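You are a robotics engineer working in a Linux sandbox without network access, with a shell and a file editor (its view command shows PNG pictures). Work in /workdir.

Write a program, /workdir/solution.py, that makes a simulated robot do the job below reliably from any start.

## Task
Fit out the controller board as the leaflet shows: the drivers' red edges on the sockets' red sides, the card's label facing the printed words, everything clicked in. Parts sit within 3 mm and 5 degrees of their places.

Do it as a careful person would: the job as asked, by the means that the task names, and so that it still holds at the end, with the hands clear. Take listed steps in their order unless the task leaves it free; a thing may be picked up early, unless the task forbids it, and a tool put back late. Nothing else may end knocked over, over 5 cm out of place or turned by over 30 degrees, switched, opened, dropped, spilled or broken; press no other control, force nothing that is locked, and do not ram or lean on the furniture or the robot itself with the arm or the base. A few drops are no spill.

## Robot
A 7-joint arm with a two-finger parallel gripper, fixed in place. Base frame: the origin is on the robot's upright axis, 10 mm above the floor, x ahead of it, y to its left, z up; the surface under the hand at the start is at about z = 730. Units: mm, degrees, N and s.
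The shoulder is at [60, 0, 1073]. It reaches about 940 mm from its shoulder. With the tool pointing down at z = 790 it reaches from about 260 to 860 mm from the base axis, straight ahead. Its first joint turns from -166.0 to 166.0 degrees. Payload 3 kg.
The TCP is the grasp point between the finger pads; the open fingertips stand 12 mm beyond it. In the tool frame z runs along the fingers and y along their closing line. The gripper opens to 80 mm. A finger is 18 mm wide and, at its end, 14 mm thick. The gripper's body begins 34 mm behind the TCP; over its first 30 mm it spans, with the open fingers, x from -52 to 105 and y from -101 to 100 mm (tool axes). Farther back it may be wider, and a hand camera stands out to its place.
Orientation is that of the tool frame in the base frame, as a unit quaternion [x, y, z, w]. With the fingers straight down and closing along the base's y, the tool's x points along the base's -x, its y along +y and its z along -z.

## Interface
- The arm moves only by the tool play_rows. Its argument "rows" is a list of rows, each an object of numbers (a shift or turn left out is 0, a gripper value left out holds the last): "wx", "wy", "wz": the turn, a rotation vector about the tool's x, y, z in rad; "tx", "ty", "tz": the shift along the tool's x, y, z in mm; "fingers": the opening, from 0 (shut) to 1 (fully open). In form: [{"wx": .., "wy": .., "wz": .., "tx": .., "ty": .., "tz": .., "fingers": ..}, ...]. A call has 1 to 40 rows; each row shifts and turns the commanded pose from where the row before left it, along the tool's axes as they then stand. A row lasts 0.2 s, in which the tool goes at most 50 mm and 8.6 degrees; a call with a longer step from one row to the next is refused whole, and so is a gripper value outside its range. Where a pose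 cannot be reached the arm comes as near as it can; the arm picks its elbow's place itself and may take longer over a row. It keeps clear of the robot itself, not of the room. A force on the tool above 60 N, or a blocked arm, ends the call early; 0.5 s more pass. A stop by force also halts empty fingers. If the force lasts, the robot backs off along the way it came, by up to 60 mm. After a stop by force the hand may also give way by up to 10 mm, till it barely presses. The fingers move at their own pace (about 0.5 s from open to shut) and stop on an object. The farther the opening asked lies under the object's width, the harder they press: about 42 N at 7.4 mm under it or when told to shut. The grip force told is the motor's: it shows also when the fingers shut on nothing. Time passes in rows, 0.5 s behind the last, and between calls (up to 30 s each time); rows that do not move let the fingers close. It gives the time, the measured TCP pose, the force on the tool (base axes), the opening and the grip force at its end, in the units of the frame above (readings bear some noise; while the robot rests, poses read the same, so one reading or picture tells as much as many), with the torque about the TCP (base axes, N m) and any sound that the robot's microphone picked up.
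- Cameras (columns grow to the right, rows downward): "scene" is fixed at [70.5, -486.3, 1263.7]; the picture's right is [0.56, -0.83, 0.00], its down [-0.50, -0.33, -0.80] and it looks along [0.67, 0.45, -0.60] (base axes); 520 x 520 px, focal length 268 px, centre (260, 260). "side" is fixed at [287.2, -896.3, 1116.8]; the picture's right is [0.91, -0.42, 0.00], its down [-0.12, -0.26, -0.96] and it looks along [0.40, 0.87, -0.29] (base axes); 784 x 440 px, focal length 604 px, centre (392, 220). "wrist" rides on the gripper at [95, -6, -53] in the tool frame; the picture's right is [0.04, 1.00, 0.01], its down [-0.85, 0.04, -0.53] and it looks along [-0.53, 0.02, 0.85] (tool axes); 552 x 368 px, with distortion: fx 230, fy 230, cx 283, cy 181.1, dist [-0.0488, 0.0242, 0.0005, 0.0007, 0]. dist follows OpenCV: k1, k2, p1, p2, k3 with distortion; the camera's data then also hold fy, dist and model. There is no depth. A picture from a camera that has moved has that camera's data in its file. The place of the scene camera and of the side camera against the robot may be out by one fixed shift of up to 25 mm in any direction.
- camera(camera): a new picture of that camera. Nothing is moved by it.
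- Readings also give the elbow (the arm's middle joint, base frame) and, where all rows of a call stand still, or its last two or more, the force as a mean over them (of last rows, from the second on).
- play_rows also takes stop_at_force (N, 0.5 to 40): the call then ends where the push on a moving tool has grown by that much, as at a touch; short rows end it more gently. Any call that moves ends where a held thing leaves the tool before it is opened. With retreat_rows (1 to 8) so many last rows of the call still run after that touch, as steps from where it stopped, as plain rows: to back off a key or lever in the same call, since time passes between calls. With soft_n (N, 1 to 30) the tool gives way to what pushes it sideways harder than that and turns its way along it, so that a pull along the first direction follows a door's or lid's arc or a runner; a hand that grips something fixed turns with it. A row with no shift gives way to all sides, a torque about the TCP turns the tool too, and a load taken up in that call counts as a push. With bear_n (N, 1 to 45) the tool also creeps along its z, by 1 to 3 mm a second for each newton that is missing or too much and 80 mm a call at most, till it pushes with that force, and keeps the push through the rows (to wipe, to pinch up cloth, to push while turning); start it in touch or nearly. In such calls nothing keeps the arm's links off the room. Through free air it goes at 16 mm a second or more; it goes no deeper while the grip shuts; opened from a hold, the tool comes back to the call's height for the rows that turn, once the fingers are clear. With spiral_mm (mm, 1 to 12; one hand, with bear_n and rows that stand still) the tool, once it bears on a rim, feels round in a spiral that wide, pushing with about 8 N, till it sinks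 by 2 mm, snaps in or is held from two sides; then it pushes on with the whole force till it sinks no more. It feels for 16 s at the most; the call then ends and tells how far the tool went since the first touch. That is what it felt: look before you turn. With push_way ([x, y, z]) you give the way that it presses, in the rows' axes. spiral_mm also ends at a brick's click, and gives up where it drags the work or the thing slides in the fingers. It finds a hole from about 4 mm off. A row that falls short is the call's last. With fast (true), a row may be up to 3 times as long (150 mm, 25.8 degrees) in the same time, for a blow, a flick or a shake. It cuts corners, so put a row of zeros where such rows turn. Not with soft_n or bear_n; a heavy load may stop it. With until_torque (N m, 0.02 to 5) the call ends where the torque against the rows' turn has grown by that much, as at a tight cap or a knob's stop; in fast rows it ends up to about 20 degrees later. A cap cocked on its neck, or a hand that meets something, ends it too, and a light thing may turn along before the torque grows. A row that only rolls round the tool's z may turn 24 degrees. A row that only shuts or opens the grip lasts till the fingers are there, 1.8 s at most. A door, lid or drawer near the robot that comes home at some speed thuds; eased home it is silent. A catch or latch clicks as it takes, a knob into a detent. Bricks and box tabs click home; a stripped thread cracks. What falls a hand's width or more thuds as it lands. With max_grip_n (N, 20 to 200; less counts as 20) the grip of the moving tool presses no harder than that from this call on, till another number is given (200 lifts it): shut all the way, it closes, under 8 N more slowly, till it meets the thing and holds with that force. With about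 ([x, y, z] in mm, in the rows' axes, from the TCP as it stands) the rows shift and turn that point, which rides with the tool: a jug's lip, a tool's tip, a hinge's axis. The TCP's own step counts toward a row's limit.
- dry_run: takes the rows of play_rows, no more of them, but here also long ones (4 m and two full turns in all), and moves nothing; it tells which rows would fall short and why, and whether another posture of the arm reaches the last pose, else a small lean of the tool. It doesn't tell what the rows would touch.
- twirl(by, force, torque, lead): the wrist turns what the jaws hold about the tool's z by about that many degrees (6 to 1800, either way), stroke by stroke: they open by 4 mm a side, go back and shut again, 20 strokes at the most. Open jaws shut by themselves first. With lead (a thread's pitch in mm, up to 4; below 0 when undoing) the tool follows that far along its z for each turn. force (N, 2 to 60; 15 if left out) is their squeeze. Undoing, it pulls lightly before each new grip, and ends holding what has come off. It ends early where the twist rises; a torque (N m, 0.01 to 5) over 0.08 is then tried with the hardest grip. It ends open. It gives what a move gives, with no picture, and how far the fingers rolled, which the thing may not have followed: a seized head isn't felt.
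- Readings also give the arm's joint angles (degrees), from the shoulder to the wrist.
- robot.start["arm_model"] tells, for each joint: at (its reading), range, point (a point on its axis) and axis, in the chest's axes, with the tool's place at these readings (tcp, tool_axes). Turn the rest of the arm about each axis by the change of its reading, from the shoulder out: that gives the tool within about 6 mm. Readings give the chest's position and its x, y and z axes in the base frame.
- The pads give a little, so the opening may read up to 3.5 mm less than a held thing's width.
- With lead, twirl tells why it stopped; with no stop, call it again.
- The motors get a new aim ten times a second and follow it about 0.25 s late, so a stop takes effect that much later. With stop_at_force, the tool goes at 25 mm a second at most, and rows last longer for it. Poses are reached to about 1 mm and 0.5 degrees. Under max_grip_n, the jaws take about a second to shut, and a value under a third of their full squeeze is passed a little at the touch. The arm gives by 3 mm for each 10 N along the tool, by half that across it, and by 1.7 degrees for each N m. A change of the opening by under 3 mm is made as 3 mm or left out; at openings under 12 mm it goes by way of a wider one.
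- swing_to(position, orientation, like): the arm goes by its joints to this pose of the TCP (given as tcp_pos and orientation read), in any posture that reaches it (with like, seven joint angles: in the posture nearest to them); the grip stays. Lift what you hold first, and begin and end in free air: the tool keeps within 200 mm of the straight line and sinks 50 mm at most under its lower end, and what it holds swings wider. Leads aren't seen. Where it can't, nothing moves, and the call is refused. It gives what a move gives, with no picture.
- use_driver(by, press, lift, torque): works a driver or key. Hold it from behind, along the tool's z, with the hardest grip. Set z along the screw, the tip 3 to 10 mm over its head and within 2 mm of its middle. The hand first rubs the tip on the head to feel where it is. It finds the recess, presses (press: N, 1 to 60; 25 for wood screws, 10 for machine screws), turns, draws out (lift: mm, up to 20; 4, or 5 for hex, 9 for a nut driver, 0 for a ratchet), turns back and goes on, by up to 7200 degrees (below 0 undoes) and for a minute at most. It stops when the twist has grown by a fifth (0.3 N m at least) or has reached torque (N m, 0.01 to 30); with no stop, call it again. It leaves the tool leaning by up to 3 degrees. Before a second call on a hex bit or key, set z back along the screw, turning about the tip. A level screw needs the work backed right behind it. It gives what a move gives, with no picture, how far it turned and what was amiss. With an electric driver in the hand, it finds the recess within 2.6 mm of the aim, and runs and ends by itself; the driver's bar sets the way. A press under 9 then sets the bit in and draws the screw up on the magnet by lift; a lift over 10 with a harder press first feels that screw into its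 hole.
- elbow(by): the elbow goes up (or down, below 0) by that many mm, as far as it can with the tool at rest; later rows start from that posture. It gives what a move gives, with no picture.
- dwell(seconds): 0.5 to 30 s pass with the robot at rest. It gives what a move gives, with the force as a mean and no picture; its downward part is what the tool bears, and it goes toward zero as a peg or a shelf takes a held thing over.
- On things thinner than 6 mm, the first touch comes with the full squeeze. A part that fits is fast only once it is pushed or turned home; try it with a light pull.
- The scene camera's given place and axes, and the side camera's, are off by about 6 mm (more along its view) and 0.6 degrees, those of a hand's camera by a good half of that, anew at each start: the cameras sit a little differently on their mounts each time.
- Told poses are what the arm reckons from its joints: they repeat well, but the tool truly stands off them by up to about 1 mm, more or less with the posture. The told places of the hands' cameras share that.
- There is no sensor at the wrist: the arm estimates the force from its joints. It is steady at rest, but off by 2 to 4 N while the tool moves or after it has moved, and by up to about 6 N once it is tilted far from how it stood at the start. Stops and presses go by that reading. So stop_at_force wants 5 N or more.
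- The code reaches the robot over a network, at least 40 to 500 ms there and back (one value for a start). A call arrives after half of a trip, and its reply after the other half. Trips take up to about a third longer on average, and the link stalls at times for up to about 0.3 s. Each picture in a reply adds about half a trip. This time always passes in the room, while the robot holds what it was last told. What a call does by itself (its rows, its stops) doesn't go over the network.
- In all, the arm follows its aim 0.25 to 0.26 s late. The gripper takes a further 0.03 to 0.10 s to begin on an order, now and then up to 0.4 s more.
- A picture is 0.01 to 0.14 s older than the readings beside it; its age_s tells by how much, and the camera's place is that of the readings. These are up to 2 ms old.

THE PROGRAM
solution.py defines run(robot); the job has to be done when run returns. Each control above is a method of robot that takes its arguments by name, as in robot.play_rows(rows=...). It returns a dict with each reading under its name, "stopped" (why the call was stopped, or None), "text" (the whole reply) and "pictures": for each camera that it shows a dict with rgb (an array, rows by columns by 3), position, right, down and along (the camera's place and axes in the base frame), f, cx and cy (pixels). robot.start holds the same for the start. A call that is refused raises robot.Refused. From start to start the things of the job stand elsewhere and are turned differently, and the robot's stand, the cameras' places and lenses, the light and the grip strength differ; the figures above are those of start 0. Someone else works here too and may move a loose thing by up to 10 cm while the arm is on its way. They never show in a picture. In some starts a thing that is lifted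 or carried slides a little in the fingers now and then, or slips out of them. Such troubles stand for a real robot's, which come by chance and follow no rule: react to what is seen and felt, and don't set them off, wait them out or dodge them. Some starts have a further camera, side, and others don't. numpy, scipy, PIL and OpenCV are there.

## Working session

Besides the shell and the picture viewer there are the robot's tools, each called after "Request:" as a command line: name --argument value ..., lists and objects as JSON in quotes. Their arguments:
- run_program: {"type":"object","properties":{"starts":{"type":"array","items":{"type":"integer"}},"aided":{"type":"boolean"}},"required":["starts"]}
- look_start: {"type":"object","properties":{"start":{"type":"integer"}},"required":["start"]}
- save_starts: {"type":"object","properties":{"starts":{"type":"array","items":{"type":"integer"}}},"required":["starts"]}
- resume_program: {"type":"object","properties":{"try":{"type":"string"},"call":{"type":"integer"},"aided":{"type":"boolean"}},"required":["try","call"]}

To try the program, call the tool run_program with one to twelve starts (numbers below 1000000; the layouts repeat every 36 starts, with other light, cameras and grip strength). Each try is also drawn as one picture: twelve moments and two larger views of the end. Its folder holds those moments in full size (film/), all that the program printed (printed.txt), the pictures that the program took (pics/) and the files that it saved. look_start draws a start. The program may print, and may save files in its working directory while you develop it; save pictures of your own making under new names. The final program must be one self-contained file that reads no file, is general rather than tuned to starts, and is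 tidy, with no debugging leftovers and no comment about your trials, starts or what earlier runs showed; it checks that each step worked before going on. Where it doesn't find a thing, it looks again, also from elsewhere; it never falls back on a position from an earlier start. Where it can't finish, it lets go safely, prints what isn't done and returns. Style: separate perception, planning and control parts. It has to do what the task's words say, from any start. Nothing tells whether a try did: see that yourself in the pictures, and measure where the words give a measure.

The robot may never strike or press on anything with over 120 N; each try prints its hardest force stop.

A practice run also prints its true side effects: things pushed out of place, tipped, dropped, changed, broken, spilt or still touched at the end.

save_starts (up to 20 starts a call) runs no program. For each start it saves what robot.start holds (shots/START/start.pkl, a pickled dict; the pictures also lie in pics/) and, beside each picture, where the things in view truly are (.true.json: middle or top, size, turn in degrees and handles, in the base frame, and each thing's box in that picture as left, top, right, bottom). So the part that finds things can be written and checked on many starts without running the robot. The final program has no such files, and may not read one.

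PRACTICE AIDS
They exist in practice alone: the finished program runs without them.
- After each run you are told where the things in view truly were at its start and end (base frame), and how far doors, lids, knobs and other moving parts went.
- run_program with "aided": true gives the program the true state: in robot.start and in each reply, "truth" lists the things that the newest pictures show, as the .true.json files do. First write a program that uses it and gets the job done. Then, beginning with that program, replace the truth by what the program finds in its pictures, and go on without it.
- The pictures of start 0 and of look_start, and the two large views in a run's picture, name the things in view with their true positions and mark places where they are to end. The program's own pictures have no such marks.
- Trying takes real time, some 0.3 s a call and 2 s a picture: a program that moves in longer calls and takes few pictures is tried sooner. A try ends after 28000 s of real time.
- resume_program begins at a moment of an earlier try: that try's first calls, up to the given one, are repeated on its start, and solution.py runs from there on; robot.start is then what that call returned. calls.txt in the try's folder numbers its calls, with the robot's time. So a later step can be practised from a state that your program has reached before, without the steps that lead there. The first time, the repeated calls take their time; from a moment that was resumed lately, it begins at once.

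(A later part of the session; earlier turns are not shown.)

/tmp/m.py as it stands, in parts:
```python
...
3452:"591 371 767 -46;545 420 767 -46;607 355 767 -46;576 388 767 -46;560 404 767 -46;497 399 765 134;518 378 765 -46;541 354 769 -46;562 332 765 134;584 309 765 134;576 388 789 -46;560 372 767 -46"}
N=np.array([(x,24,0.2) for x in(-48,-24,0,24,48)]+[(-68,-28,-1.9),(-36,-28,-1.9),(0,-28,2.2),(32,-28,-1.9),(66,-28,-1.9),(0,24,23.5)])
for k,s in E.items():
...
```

View /workdir/runs/046_start3370/film.png

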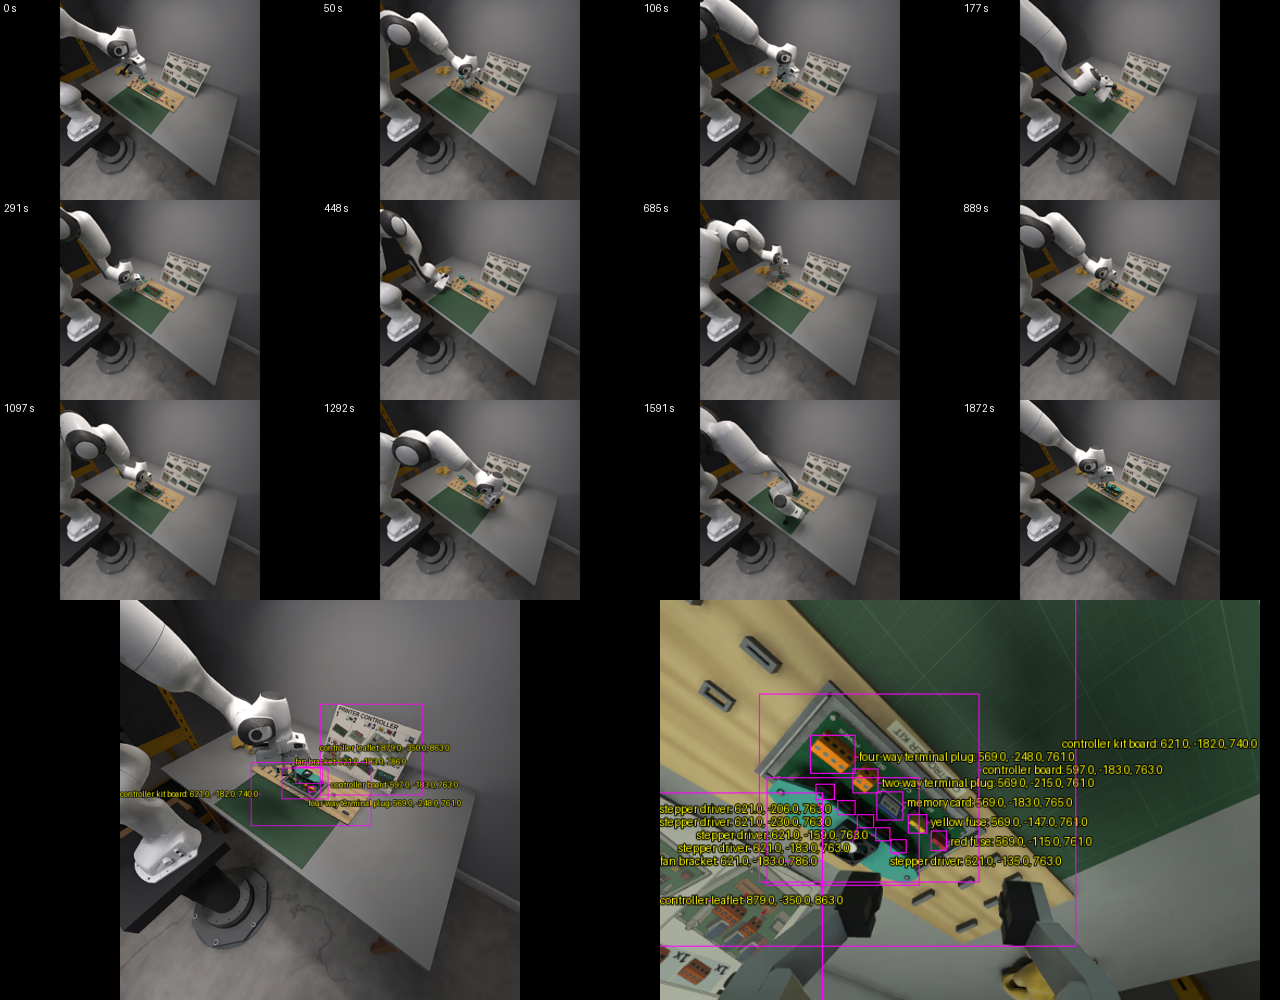

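Request:
run_program --starts '[3493,3534,3575,3616,3657,3698,3739,3780,3821,3862,3903,3944]'

```text
start 3493: the program ran to its end; ended at 1520 s after 970 calls; force stops 0; side effects: none; picture: runs/047_start3493/film.png
truly, at the start (base frame, mm): stepper driver middle [637.0, 44.0, 744.0], turned -101.0 degrees; stepper driver middle [612.0, -61.0, 752.0], turned -11.0 degrees; stepper driver middle [677.0, 45.0, 746.0], turned 102.0 degrees; stepper driver middle [803.0, -150.0, 747.0], turned 7.0 degrees; stepper driver middle [727.0, -399.0, 752.0], turned -43.0 degrees; red fuse middle [644.0, -438.0, 748.0], turned 36.0 degrees; yellow fuse middle [610.0, -495.0, 748.0], turned 172.0 degrees; memory card middle [591.0, -524.0, 761.0], turned 71.0 degrees; two-way terminal plug middle [758.0, -458.0, 752.0], turned -101.0 degrees; four-way terminal plug middle [659.0, -524.0, 752.0], turned -30.0 degrees; fan bracket middle [732.0, -67.0, 761.0], turned 58.0 degrees
truly, at the end (base frame, mm): stepper driver middle [684.0, -272.0, 768.0], turned -91.0 degrees; stepper driver middle [685.0, -226.0, 768.0], turned -91.0 degrees; stepper driver middle [683.0, -319.0, 768.0], turned -91.0 degrees; stepper driver middle [684.0, -295.0, 768.0], turned -91.0 degrees; stepper driver middle [685.0, -249.0, 768.0], turned -91.0 degrees; red fuse middle [635.0, -206.0, 766.0], turned 89.0 degrees; yellow fuse middle [635.0, -237.0, 766.0], turned 89.0 degrees; memory card middle [634.0, -271.0, 770.0], turned -91.0 degrees; two-way terminal plug middle [633.0, -302.0, 766.0], turned 88.0 degrees; four-way terminal plug middle [633.0, -335.0, 766.0], turned -91.0 degrees; fan bracket middle [684.0, -272.0, 791.0], turned 89.0 degrees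; controller board middle [661.0, -272.0, 768.0], turned -91.0 degrees; controller kit board middle [684.0, -272.0, 746.0], turned -91.0 degrees; controller leaflet middle [917.0, -446.0, 869.0], turned -91.0 degrees
driver 5: the part slipped out; trying again.
the two-way plug: the part slipped out; trying again.
All parts are clicked in.

start 3534: the program ran to its end; ended at 1625 s after 1038 calls; force stops 0; side effects: none; picture: runs/047_start3534/film.png
truly, at the start (base frame, mm): stepper driver middle [272.0, 444.0, 746.0], turned -107.0 degrees; stepper driver middle [295.0, 619.0, 755.0], turned -147.0 degrees; stepper driver middle [333.0, 570.0, 755.0], turned 52.0 degrees; stepper driver middle [520.0, 557.0, 755.0], turned 111.0 degrees; stepper driver middle [494.0, 636.0, 751.0], turned -17.0 degrees; red fuse middle [522.0, 327.0, 751.0], turned 73.0 degrees; yellow fuse middle [735.0, 392.0, 751.0], turned -61.0 degrees; memory card middle [622.0, 273.0, 764.0], turned 122.0 degrees; two-way terminal plug middle [384.0, 558.0, 755.0], turned 165.0 degrees; four-way terminal plug middle [717.0, 300.0, 755.0], turned 145.0 degrees; fan bracket middle [372.0, 658.0, 765.0], turned 151.0 degrees
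truly, at the end (base frame, mm): stepper driver middle [454.0, 503.0, 772.0], turned -39.0 degrees; stepper driver middle [509.0, 458.0, 772.0], turned -39.0 degrees; stepper driver middle [473.0, 488.0, 772.0], turned -39.0 degrees; stepper driver middle [491.0, 473.0, 772.0], turned -39.0 degrees; stepper driver middle [527.0, 443.0, 772.0], turned -38.0 degrees; red fuse middle [407.0, 475.0, 769.0], turned 141.0 degrees; yellow fuse middle [432.0, 456.0, 769.0], turned -39.0 degrees; memory card middle [459.0, 433.0, 773.0], turned -39.0 degrees; two-way terminal plug middle [483.0, 414.0, 769.0], turned -39.0 degrees; four-way terminal plug middle [509.0, 393.0, 769.0], turned -39.0 degrees; fan bracket middle [491.0, 473.0, 794.0], turned -39.0 degrees; controller board middle [476.0, 455.0, 771.0], turned -39.0 degrees; controller kit board middle [490.0, 473.0, 749.0], turned -39.0 degrees; controller leaflet middle [760.0, 566.0, 872.0], turned -43.0 degrees
All parts are clicked in.

start 3575: the program ran to its end; ended at 1817 s after 1028 calls; force stops 0; side effects: none; picture: runs/047_start3575/film.png
truly, at the start (base frame, mm): stepper driver middle [506.0, -23.0, 749.0], turned -105.0 degrees; stepper driver middle [555.0, 69.0, 744.0], turned -79.0 degrees; stepper driver middle [507.0, -355.0, 741.0], turned -16.0 degrees; stepper driver middle [760.0, 7.0, 741.0], turned 65.0 degrees; stepper driver middle [716.0, -96.0, 745.0], turned -132.0 degrees; red fuse middle [678.0, -467.0, 745.0], turned 177.0 degrees; yellow fuse middle [574.0, -386.0, 745.0], turned -85.0 degrees; memory card middle [552.0, -473.0, 757.0], turned 112.0 degrees; two-way terminal plug middle [693.0, -254.0, 749.0], turned -102.0 degrees; four-way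 terminal plug middle [592.0, -357.0, 749.0], turned -9.0 degrees; fan bracket middle [654.0, 1.0, 758.0], turned 112.0 degrees; yellow towel middle [632.0, 279.0, 759.0], its own corners [[654.0, 381.0, 742.0], [560.0, 293.0, 735.0], [616.0, 156.0, 737.0], [677.0, 331.0, 750.0]], 20% lying open
truly, at the end (base frame, mm): stepper driver middle [617.0, -196.0, 765.0], turned -85.0 degrees; stepper driver middle [620.0, -240.0, 765.0], turned -85.0 degrees; stepper driver middle [615.0, -173.0, 765.0], turned -85.0 degrees; stepper driver middle [622.0, -263.0, 765.0], turned -85.0 degrees; stepper driver middle [619.0, -218.0, 765.0], turned -85.0 degrees; red fuse middle [565.0, -159.0, 763.0], turned 95.0 degrees; yellow fuse middle [568.0, -189.0, 763.0], turned 95.0 degrees; memory card middle [570.0, -222.0, 766.0], turned -85.0 degrees; two-way terminal plug middle [573.0, -252.0, 763.0], turned -85.0 degrees; four-way terminal plug middle [575.0, -283.0, 763.0], turned -85.0 degrees; fan bracket middle [619.0, -218.0, 786.0], turned -85.0 degrees; controller board middle [596.0, -220.0, 764.0], turned -85.0 degrees; controller kit board middle [618.0, -218.0, 743.0], turned -85.0 degrees; controller leaflet middle [898.0, -312.0, 867.0], turned -81.0 degrees
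the yellow fuse: the part slipped out; trying again.
the card: the part slipped out; trying again.
All parts are clicked in.

start 3616: the program ran to its end; ended at 1709 s after 932 calls; force stops 0; side effects: none; picture: runs/047_start3616/film.png
truly, at the start (base frame, mm): stepper driver middle [591.0, -25.0, 754.0], turned -91.0 degrees; stepper driver middle [493.0, -56.0, 745.0], turned -39.0 degrees; stepper driver middle [592.0, 75.0, 745.0], turned 65.0 degrees; stepper driver middle [731.0, -62.0, 750.0], turned -171.0 degrees; stepper driver middle [638.0, -127.0, 754.0], turned -1.0 degrees; red fuse middle [589.0, -560.0, 741.0], turned 97.0 degrees; yellow fuse middle [665.0, -519.0, 749.0], turned -91.0 degrees; memory card middle [515.0, -504.0, 763.0], turned 93.0 degrees; two-way terminal plug middle [697.0, -256.0, 753.0], turned 36.0 degrees; four-way terminal plug middle [683.0, -478.0, 753.0], turned 166.0 degrees; fan bracket middle [684.0, -58.0, 763.0], turned 80.0 degrees; controller board middle [591.0, -258.0, 770.0], turned -92.0 degrees; controller kit board middle [614.0, -259.0, 748.0], turned -92.0 degrees; yellow towel middle [688.0, 232.0, 764.0], its own corners [[723.0, 331.0, 747.0], [619.0, 255.0, 740.0], [658.0, 112.0, 741.0], [740.0, 278.0, 754.0]], 20% lying open
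truly, at the end (base frame, mm): stepper driver middle [615.0, -260.0, 770.0], turned -92.0 degrees; stepper driver middle [617.0, -214.0, 770.0], turned -92.0 degrees; stepper driver middle [613.0, -306.0, 770.0], turned -92.0 degrees; stepper driver middle [614.0, -283.0, 770.0], turned -93.0 degrees; stepper driver middle [616.0, -237.0, 770.0], turned -92.0 degrees; red fuse middle [568.0, -193.0, 768.0], turned 88.0 degrees; yellow fuse middle [567.0, -224.0, 768.0], turned 88.0 degrees; memory card middle [565.0, -258.0, 772.0], turned -92.0 degrees; two-way terminal plug middle [564.0, -289.0, 768.0], turned -92.0 degrees; four-way terminal plug middle [563.0, -321.0, 768.0], turned -92.0 degrees; fan bracket middle [615.0, -260.0, 792.0], turned -92.0 degrees; controller board middle [592.0, -259.0, 770.0], turned -92.0 degrees; controller kit board middle [615.0, -259.0, 748.0], turned -92.0 degrees; controller leaflet middle [874.0, -404.0, 871.0], turned -105.0 degrees
All parts are clicked in.

start 3657: the program ran to its end; ended at 1520 s after 995 calls; force stops 0; side effects: none; picture: runs/047_start3657/film.png
truly, at the start (base frame, mm): stepper driver middle [578.0, -125.0, 756.0], turned 177.0 degrees; stepper driver middle [539.0, -231.0, 756.0], turned -25.0 degrees; stepper driver middle [466.0, -262.0, 750.0], turned -179.0 degrees; stepper driver middle [704.0, -319.0, 748.0], turned -45.0 degrees; stepper driver middle [530.0, -553.0, 757.0], turned -144.0 degrees; red fuse middle [582.0, -657.0, 752.0], turned -92.0 degrees; yellow fuse middle [439.0, -590.0, 748.0], turned 2.0 degrees; memory card middle [456.0, -629.0, 765.0], turned 82.0 degrees; two-way terminal plug middle [643.0, -391.0, 756.0], turned -101.0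 degrees; four-way terminal plug middle [580.0, -615.0, 756.0], turned -71.0 degrees; fan bracket middle [652.0, -213.0, 766.0], turned -97.0 degrees; controller board middle [551.0, -391.0, 772.0], turned -97.0 degrees; controller kit board middle [574.0, -393.0, 750.0], turned -97.0 degrees; yellow towel middle [685.0, 91.0, 766.0], its own corners [[727.0, 187.0, 749.0], [618.0, 118.0, 742.0], [646.0, -27.0, 744.0], [740.0, 132.0, 757.0]], 20% lying open
truly, at the end (base frame, mm): stepper driver middle [572.0, -416.0, 772.0], turned -97.0 degrees; stepper driver middle [575.0, -394.0, 772.0], turned -97.0 degrees; stepper driver middle [580.0, -349.0, 772.0], turned -97.0 degrees; stepper driver middle [570.0, -439.0, 772.0], turned -97.0 degrees; stepper driver middle [577.0, -371.0, 772.0], turned -97.0 degrees; red fuse middle [533.0, -325.0, 770.0], turned 83.0 degrees; yellow fuse middle [530.0, -355.0, 770.0], turned 83.0 degrees; memory card middle [526.0, -388.0, 774.0], turned -96.0 degrees; two-way terminal plug middle [523.0, -418.0, 770.0], turned -97.0 degrees; four-way terminal plug middle [519.0, -450.0, 770.0], turned 83.0 degrees; fan bracket middle [575.0, -394.0, 794.0], turned -97.0 degrees; controller board middle [552.0, -391.0, 772.0], turned -97.0 degrees; controller kit board middle [575.0, -394.0, 750.0], turned -97.0 degrees; controller leaflet middle [849.0, -533.0, 874.0], turned -96.0 degrees
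driver 2: the part slipped out; trying again.
the two-way plug: the part slipped out; trying again.
All parts are clicked in.

start 3698: the program ran to its end; ended at 1821 s after 1197 calls; force stops 0; side effects: none; picture: runs/047_start3698/film.png
truly, at the start (base frame, mm): stepper driver middle [411.0, 502.0, 763.0], turned 17.0 degrees; stepper driver middle [407.0, 594.0, 756.0], turned 128.0 degrees; stepper driver middle [419.0, 328.0, 754.0], turned -124.0 degrees; stepper driver middle [438.0, 462.0, 767.0], turned -41.0 degrees; stepper driver middle [689.0, 391.0, 763.0], turned 18.0 degrees; red fuse middle [721.0, 158.0, 758.0], turned 90.0 degrees; yellow fuse middle [678.0, 135.0, 758.0], turned 115.0 degrees; memory card middle [734.0, 89.0, 772.0], turned 134.0 degrees; two-way terminal plug middle [712.0, 340.0, 762.0], turned 46.0 degrees; four-way terminal plug middle [849.0, 183.0, 762.0], turned 8.0 degrees; fan bracket middle [508.0, 510.0, 773.0], turned -66.0 degrees
truly, at the end (base frame, mm): stepper driver middle [644.0, 301.0, 779.0], turned -47.0 degrees; stepper driver middle [627.0, 318.0, 779.0], turned -46.0 degrees; stepper driver middle [577.0, 370.0, 779.0], turned -46.0 degrees; stepper driver middle [594.0, 353.0, 779.0], turned -46.0 degrees; stepper driver middle [611.0, 336.0, 779.0], turned -46.0 degrees; red fuse middle [526.0, 349.0, 777.0], turned 134.0 degrees; yellow fuse middle [548.0, 326.0, 777.0], turned -46.0 degrees; memory card middle [573.0, 300.0, 781.0], turned -46.0 degrees; two-way terminal plug middle [595.0, 277.0, 777.0], turned -46.0 degrees; four-way terminal plug middle [619.0, 252.0, 777.0], turned -46.0 degrees; fan bracket middle [611.0, 336.0, 803.0], turned -46.0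 degrees; controller board middle [593.0, 319.0, 779.0], turned -46.0 degrees; controller kit board middle [610.0, 335.0, 756.0], turned -46.0 degrees; controller leaflet middle [852.0, 457.0, 879.0], turned -36.0 degrees
driver 4: the part slipped out; trying again.
driver 4: the part slipped out; trying again.
driver 5: the part slipped out; trying again.
driver 5: the part slipped out; trying again.
the red fuse: the part slipped out; trying again.
the four-way plug: the part slipped out; trying again.
the four-way plug: the part slipped out; trying again.
All parts are clicked in.

start 3739: the program ran to its end; ended at 1417 s after 955 calls; force stops 0; side effects: none; picture: runs/047_start3739/film.png
truly, at the start (base frame, mm): stepper driver middle [478.0, 74.0, 754.0], turned -22.0 degrees; stepper driver middle [613.0, 168.0, 749.0], turned -25.0 degrees; stepper driver middle [544.0, 106.0, 754.0], turned -115.0 degrees; stepper driver middle [713.0, 72.0, 749.0], turned -67.0 degrees; stepper driver middle [676.0, -115.0, 754.0], turned 160.0 degrees; red fuse middle [540.0, -335.0, 749.0], turned -26.0 degrees; yellow fuse middle [496.0, -23.0, 749.0], turned 4.0 degrees; memory card middle [569.0, -402.0, 762.0], turned 104.0 degrees; two-way terminal plug middle [691.0, -271.0, 753.0], turned -55.0 degrees; four-way terminal plug middle [543.0, -273.0, 753.0], turned -78.0 degrees; fan bracket middle [627.0, 84.0, 763.0], turned -96.0 degrees; yellow towel middle [603.0, 365.0, 763.0], its own corners [[621.0, 469.0, 746.0], [530.0, 377.0, 739.0], [591.0, 242.0, 741.0], [646.0, 419.0, 753.0]], 20% lying open
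truly, at the end (base frame, mm): stepper driver middle [605.0, -109.0, 769.0], turned -83.0 degrees; stepper driver middle [613.0, -177.0, 769.0], turned -83.0 degrees; stepper driver middle [608.0, -131.0, 769.0], turned -83.0 degrees; stepper driver middle [610.0, -154.0, 769.0], turned -83.0 degrees; stepper driver middle [602.0, -86.0, 769.0], turned -83.0 degrees; red fuse middle [550.0, -73.0, 767.0], turned 97.0 degrees; yellow fuse middle [554.0, -103.0, 767.0], turned -83.0 degrees; memory card middle [558.0, -137.0, 771.0], turned -84.0 degrees; two-way terminal plug middle [562.0, -168.0, 767.0], turned 97.0 degrees; four-way terminal plug middle [566.0, -200.0, 768.0], turned 97.0 degrees; fan bracket middle [608.0, -131.0, 792.0], turned 97.0 degrees; controller board middle [585.0, -134.0, 769.0], turned -83.0 degrees; controller kit board middle [608.0, -131.0, 747.0], turned -83.0 degrees; controller leaflet middle [882.0, -201.0, 871.0], turned -81.0 degrees
All parts are clicked in.

start 3780: the program ran to its end; ended at 1510 s after 988 calls; force stops 0; side effects: none; picture: runs/047_start3780/film.png
truly, at the start (base frame, mm): stepper driver middle [590.0, 71.0, 747.0], turned -66.0 degrees; stepper driver middle [531.0, 23.0, 747.0], turned -45.0 degrees; stepper driver middle [542.0, 166.0, 747.0], turned -161.0 degrees; stepper driver middle [717.0, -66.0, 747.0], turned -6.0 degrees; stepper driver middle [716.0, -123.0, 747.0], turned -1.0 degrees; red fuse middle [697.0, -383.0, 742.0], turned -145.0 degrees; yellow fuse middle [576.0, -366.0, 742.0], turned 138.0 degrees; memory card middle [618.0, -364.0, 755.0], turned -97.0 degrees; two-way terminal plug middle [716.0, -242.0, 746.0], turned 22.0 degrees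; four-way terminal plug middle [552.0, -268.0, 746.0], turned -116.0 degrees; fan bracket middle [689.0, 107.0, 753.0], turned 129.0 degrees
truly, at the end (base frame, mm): stepper driver middle [658.0, -137.0, 763.0], turned -83.0 degrees; stepper driver middle [653.0, -90.0, 763.0], turned -84.0 degrees; stepper driver middle [661.0, -161.0, 763.0], turned -84.0 degrees; stepper driver middle [656.0, -114.0, 763.0], turned -84.0 degrees; stepper driver middle [650.0, -66.0, 763.0], turned -84.0 degrees; red fuse middle [597.0, -52.0, 761.0], turned 96.0 degrees; yellow fuse middle [600.0, -84.0, 761.0], turned 96.0 degrees; memory card middle [604.0, -119.0, 765.0], turned -84.0 degrees; two-way terminal plug middle [608.0, -151.0, 761.0], turned 96.0 degrees; four-way terminal plug middle [612.0, -185.0, 761.0], turned 97.0 degrees; fan bracket middle [656.0, -114.0, 786.0], turned -84.0 degrees; controller board middle [632.0, -116.0, 763.0], turned -84.0 degrees; controller kit board middle [655.0, -114.0, 740.0], turned -84.0 degrees; controller leaflet middle [936.0, -234.0, 863.0], turned -77.0 degrees
the four-way plug: the part slipped out; trying again.
All parts are clicked in.

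start 3821: the program ran to its end; ended at 1380 s after 973 calls; force stops 0; side effects: none; picture: runs/047_start3821/film.png
truly, at the start (base frame, mm): stepper driver middle [568.0, -55.0, 744.0], turned 34.0 degrees; stepper driver middle [459.0, -279.0, 744.0], turned -163.0 degrees; stepper driver middle [562.0, -169.0, 748.0], turned 167.0 degrees; stepper driver middle [708.0, -344.0, 742.0], turned 6.0 degrees; stepper driver middle [652.0, -388.0, 748.0], turned 52.0 degrees; red fuse middle [459.0, -606.0, 736.0], turned 119.0 degrees; yellow fuse middle [457.0, -233.0, 736.0], turned -94.0 degrees; memory card middle [531.0, -580.0, 757.0], turned 81.0 degrees; two-way terminal plug middle [706.0, -488.0, 744.0], turned 73.0 degrees; four-way terminal plug middle [491.0, -526.0, 748.0], turned 98.0 degrees; fan bracket middle [640.0, -158.0, 758.0], turned 112.0 degrees; controller board middle [566.0, -356.0, 764.0], turned -92.0 degrees; controller kit board middle [588.0, -357.0, 742.0], turned -92.0 degrees
truly, at the end (base frame, mm): stepper driver middle [588.0, -403.0, 764.0], turned -92.0 degrees; stepper driver middle [591.0, -314.0, 764.0], turned -92.0 degrees; stepper driver middle [590.0, -359.0, 764.0], turned -92.0 degrees; stepper driver middle [589.0, -381.0, 764.0], turned -92.0 degrees; stepper driver middle [590.0, -336.0, 764.0], turned -92.0 degrees; red fuse middle [544.0, -294.0, 762.0], turned 88.0 degrees; yellow fuse middle [543.0, -323.0, 762.0], turned 88.0 degrees; memory card middle [542.0, -357.0, 766.0], turned -92.0 degrees; two-way terminal plug middle [540.0, -386.0, 762.0], turned -92.0 degrees; four-way terminal plug middle [539.0, -418.0, 762.0], turned -92.0 degrees; fan bracket middle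 [590.0, -359.0, 785.0], turned 88.0 degrees; controller board middle [567.0, -358.0, 764.0], turned -92.0 degrees; controller kit board middle [589.0, -358.0, 742.0], turned -92.0 degrees; controller leaflet middle [851.0, -412.0, 866.0], turned -90.0 degrees
All parts are clicked in.

start 3862: the program ran to its end; ended at 1274 s after 870 calls; force stops 0; side effects: none; picture: runs/047_start3862/film.png
truly, at the start (base frame, mm): stepper driver middle [812.0, 251.0, 744.0], turned -21.0 degrees; stepper driver middle [657.0, 124.0, 751.0], turned 40.0 degrees; stepper driver middle [585.0, -124.0, 746.0], turned 113.0 degrees; stepper driver middle [853.0, 155.0, 746.0], turned -34.0 degrees; stepper driver middle [806.0, 3.0, 751.0], turned -96.0 degrees; red fuse middle [731.0, -259.0, 746.0], turned -12.0 degrees; yellow fuse middle [793.0, -256.0, 746.0], turned 169.0 degrees; memory card middle [630.0, -260.0, 759.0], turned 94.0 degrees; two-way terminal plug middle [742.0, -197.0, 750.0], turned -110.0 degrees; four-way terminal plug middle [671.0, -140.0, 750.0], turned 60.0 degrees; fan bracket middle [755.0, 189.0, 760.0], turned -87.0 degrees; controller board middle [683.0, -10.0, 767.0], turned -87.0 degrees; controller kit board middle [706.0, -9.0, 744.0], turned -87.0 degrees
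truly, at the end (base frame, mm): stepper driver middle [710.0, -56.0, 767.0], turned -87.0 degrees; stepper driver middle [706.0, 15.0, 767.0], turned -87.0 degrees; stepper driver middle [705.0, 38.0, 767.0], turned -87.0 degrees; stepper driver middle [709.0, -32.0, 767.0], turned -86.0 degrees; stepper driver middle [707.0, -9.0, 767.0], turned -87.0 degrees; red fuse middle [653.0, 55.0, 765.0], turned -87.0 degrees; yellow fuse middle [655.0, 24.0, 765.0], turned -87.0 degrees; memory card middle [657.0, -11.0, 769.0], turned -87.0 degrees; two-way terminal plug middle [658.0, -43.0, 765.0], turned 93.0 degrees; four-way terminal plug middle [660.0, -76.0, 765.0], turned 93.0 degrees; fan bracket middle [707.0, -9.0, 790.0], turned -87.0 degrees; controller board middle [684.0, -10.0, 767.0], turned -87.0 degrees; controller kit board middle [707.0, -9.0, 744.0], turned -87.0 degrees; controller leaflet middle [964.0, -147.0, 868.0], turned -83.0 degrees
All parts are clicked in.

start 3903: the program ran to its end; ended at 1625 s after 965 calls; force stops 0; side effects: none; picture: runs/047_start3903/film.png
truly, at the start (base frame, mm): stepper driver middle [370.0, 568.0, 762.0], turned 10.0 degrees; stepper driver middle [391.0, 388.0, 753.0], turned -123.0 degrees; stepper driver middle [329.0, 444.0, 753.0], turned 100.0 degrees; stepper driver middle [449.0, 525.0, 762.0], turned -23.0 degrees; stepper driver middle [553.0, 613.0, 753.0], turned 43.0 degrees; red fuse middle [813.0, 248.0, 757.0], turned 163.0 degrees; yellow fuse middle [668.0, 160.0, 749.0], turned 157.0 degrees; memory card middle [732.0, 184.0, 770.0], turned 140.0 degrees; two-way terminal plug middle [716.0, 462.0, 753.0], turned 133.0 degrees; four-way terminal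 plug middle [608.0, 215.0, 757.0], turned -119.0 degrees; fan bracket middle [469.0, 580.0, 771.0], turned 146.0 degrees; yellow towel middle [243.0, 753.0, 772.0], its own corners [[186.0, 841.0, 755.0], [182.0, 712.0, 748.0], [318.0, 654.0, 749.0], [239.0, 821.0, 762.0]], 20% lying open
truly, at the end (base frame, mm): stepper driver middle [609.0, 381.0, 778.0], turned -41.0 degrees; stepper driver middle [557.0, 425.0, 778.0], turned -40.0 degrees; stepper driver middle [574.0, 410.0, 778.0], turned -40.0 degrees; stepper driver middle [591.0, 396.0, 778.0], turned -40.0 degrees; stepper driver middle [626.0, 366.0, 778.0], turned -40.0 degrees; red fuse middle [511.0, 400.0, 776.0], turned -40.0 degrees; yellow fuse middle [534.0, 380.0, 776.0], turned 140.0 degrees; memory card middle [560.0, 358.0, 779.0], turned -40.0 degrees; two-way terminal plug middle [583.0, 339.0, 776.0], turned 139.0 degrees; four-way terminal plug middle [607.0, 318.0, 776.0], turned -41.0 degrees; fan bracket middle [591.0, 396.0, 800.0], turned 140.0 degrees; controller board middle [577.0, 378.0, 777.0], turned -40.0 degrees; controller kit board middle [591.0, 396.0, 756.0], turned -41.0 degrees; controller leaflet middle [817.0, 528.0, 879.0], turned -43.0 degrees
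driver 2: the fingers met something on the way down; trying again.
driver 2: the fingers met something on the way down; trying again.
All parts are clicked in.

start 3944: the program ran to its end; ended at 1503 s after 963 calls; force stops 0; side effects: none; picture: runs/047_start3944/film.png
truly, at the start (base frame, mm): stepper driver middle [505.0, -37.0, 753.0], turned -37.0 degrees; stepper driver middle [563.0, 83.0, 753.0], turned -125.0 degrees; stepper driver middle [527.0, 12.0, 753.0], turned 172.0 degrees; stepper driver middle [608.0, -41.0, 753.0], turned -103.0 degrees; stepper driver middle [714.0, -90.0, 753.0], turned -113.0 degrees; red fuse middle [720.0, -398.0, 749.0], turned 120.0 degrees; yellow fuse middle [538.0, -365.0, 749.0], turned 164.0 degrees; memory card middle [606.0, -404.0, 762.0], turned 80.0 degrees; two-way terminal plug middle [689.0, -257.0, 753.0], turned 41.0 degrees; four-way terminal plug middle [533.0, -284.0, 753.0], turned -157.0 degrees; fan bracket middle [657.0, 41.0, 763.0], turned -84.0 degrees; controller board middle [598.0, -160.0, 769.0], turned -84.0 degrees; controller kit board middle [621.0, -158.0, 747.0], turned -84.0 degrees; yellow towel middle [620.0, 339.0, 763.0], its own corners [[639.0, 442.0, 746.0], [548.0, 351.0, 739.0], [608.0, 216.0, 740.0], [664.0, 392.0, 753.0]], 20% lying open
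truly, at the end (base frame, mm): stepper driver middle [616.0, -112.0, 769.0], turned -83.0 degrees; stepper driver middle [627.0, -205.0, 769.0], turned -84.0 degrees; stepper driver middle [622.0, -158.0, 769.0], turned -83.0 degrees; stepper driver middle [619.0, -135.0, 769.0], turned -84.0 degrees; stepper driver middle [624.0, -181.0, 769.0], turned -83.0 degrees; red fuse middle [564.0, -99.0, 767.0], turned 96.0 degrees; yellow fuse middle [568.0, -130.0, 767.0], turned 96.0 degrees; memory card middle [572.0, -164.0, 771.0], turned -83.0 degrees; two-way terminal plug middle [575.0, -195.0, 767.0], turned -83.0 degrees; four-way terminal plug middle [579.0, -228.0, 767.0], turned -84.0 degrees; fan bracket middle [622.0, -158.0, 792.0], turned 96.0 degrees; controller board middle [599.0, -161.0, 769.0], turned -84.0 degrees; controller kit board middle [621.0, -158.0, 747.0], turned -84.0 degrees; controller leaflet middle [877.0, -244.0, 870.0], turned -88.0 degrees
the red fuse: the fingers did not close on the part as planned; trying again.
All parts are clicked in.
```

```bash
cd /workdir; python3 - <<'EOF'
s=open('/tmp/m.py').read(); tail=s[s.index('N=np.array'):]; open('/tmp/mt.py','w').write(tail)
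import numpy as np
E={
3493:"684 -272 768 -91;685 -226 768 -91;683 -319 768 -91;684 -295 768 -91;685 -249 768 -91;635 -206 766 89;635 -237 766 89;634 -271 770 -91;633 -302 766 88;633 -335 766 -91;684 -272 791 89;661 -272 768 -91",
3534:"454 503 772 -39;509 458 772 -39;473 488 772 -39;491 473 772 -39;527 443 772 -38;407 475 769 141;432 456 769 -39;459 433 773 -39;483 414 769 -39;509 393 769 -39;491 473 794 -39;476 455 771 -39",
3575:"617 -196 765 -85;620 -240 765 -85;615 -173 765 -85;622 -263 765 -85;619 -218 765 -85;565 -159 763 95;568 -189 763 95;570 -222 766 -85;573 -252 763 -85;575 -283 763 -85;619 -218 786 -85;596 -220 764 -85",
3616:"615 -260 770 -92;617 -214 770 -92;613 -306 770 -92;614 -283 770 -93;616 -237 770 -92;568 -193 768 88;567 -224 768 88;565 -258 772 -92;564 -289 768 -92;563 -321 768 -92;615 -260 792 -92;592 -259 770 -92",
3657:"572 -416 772 -97;575 -394 772 -97;580 -349 772 -97;570 -439 772 -97;577 -371 772 -97;533 -325 770 83;530 -355 770 83;526 -388 774 -96;523 -418 770 -97;519 -450 770 83;575 -394 794 -97;552 -391 772 -97",
3698:"644 301 779 -47;627 318 779 -46;577 370 779 -46;594 353 779 -46;611 336 779 -46;526 349 777 134;548 326 777 -46;573 300 781 -46;595 277 777 -46;619 252 777 -46;611 336 803 -46;593 319 779 -46",
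3739:"605 -109 769 -83;613 -177 769 -83;608 -131 769 -83;610 -154 769 -83;602 -86 769 -83;550 -73 767 97;554 -103 767 -83;558 -137 771 -84;562 -168 767 97;566 -200 768 97;608 -131 792 97;585 -134 769 -83",
3780:"658 -137 763 -83;653 -90 763 -84;661 -161 763 -84;656 -114 763 -84;650 -66 763 -84;597 -52 761 96;600 -84 761 96;604 -119 765 -84;608 -151 761 96;612 -185 761 97;656 -114 786 -84;632 -116 763 -84",
3821:"588 -403 764 -92;591 -314 764 -92;590 -359 764 -92;589 -381 764 -92;590 -336 764 -92;544 -294 762 88;543 -323 762 88;542 -357 766 -92;540 -386 762 -92;539 -418 762 -92;590 -359 785 88;567 -358 764 -92",
3862:"710 -56 767 -87;706 15 767 -87;705 38 767 -87;709 -32 767 -86;707 -9 767 -87;653 55 765 -87;655 24 765 -87;657 -11 769 -87;658 -43 765 93;660 -76 765 93;707 -9 790 -87;684 -10 767 -87",
3903:"609 381 778 -41;557 425 778 -40;574 410 778 -40;591 396 778 -40;626 366 778 -40;511 400 776 -40;534 380 776 140;560 358 779 -40;583 339 776 139;607 318 776 -41;591 396 800 140;577 378 777 -40",
3944:"616 -112 769 -83;627 -205 769 -84;622 -158 769 -83;619 -135 769 -84;624 -181 769 -83;564 -99 767 96;568 -130 767 96;572 -164 771 -83;575 -195 767 -83;579 -228 767 -84;622 -158 792 96;599 -161 769 -84"}
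exec(tail)
EOF
```

```text
3493 scale 0.964 worst 0.6 mm 1 deg
3534 scale 0.978 worst 1.1 mm 1 deg
3575 scale 0.932 worst 1.2 mm 0 deg
3616 scale 0.956 worst 0.7 mm 1 deg
3657 scale 0.941 worst 1.2 mm 1 deg
3698 scale 1.001 worst 0.9 mm 1 deg
3739 scale 0.957 worst 0.8 mm 1 deg
3780 scale 0.995 worst 1.2 mm 1 deg
3821 scale 0.927 worst 1.1 mm 0 deg
3862 scale 0.979 worst 0.6 mm 1 deg
3903 scale 0.943 worst 1.3 mm 1 deg
3944 scale 0.969 worst 1.3 mm 1 deg
```

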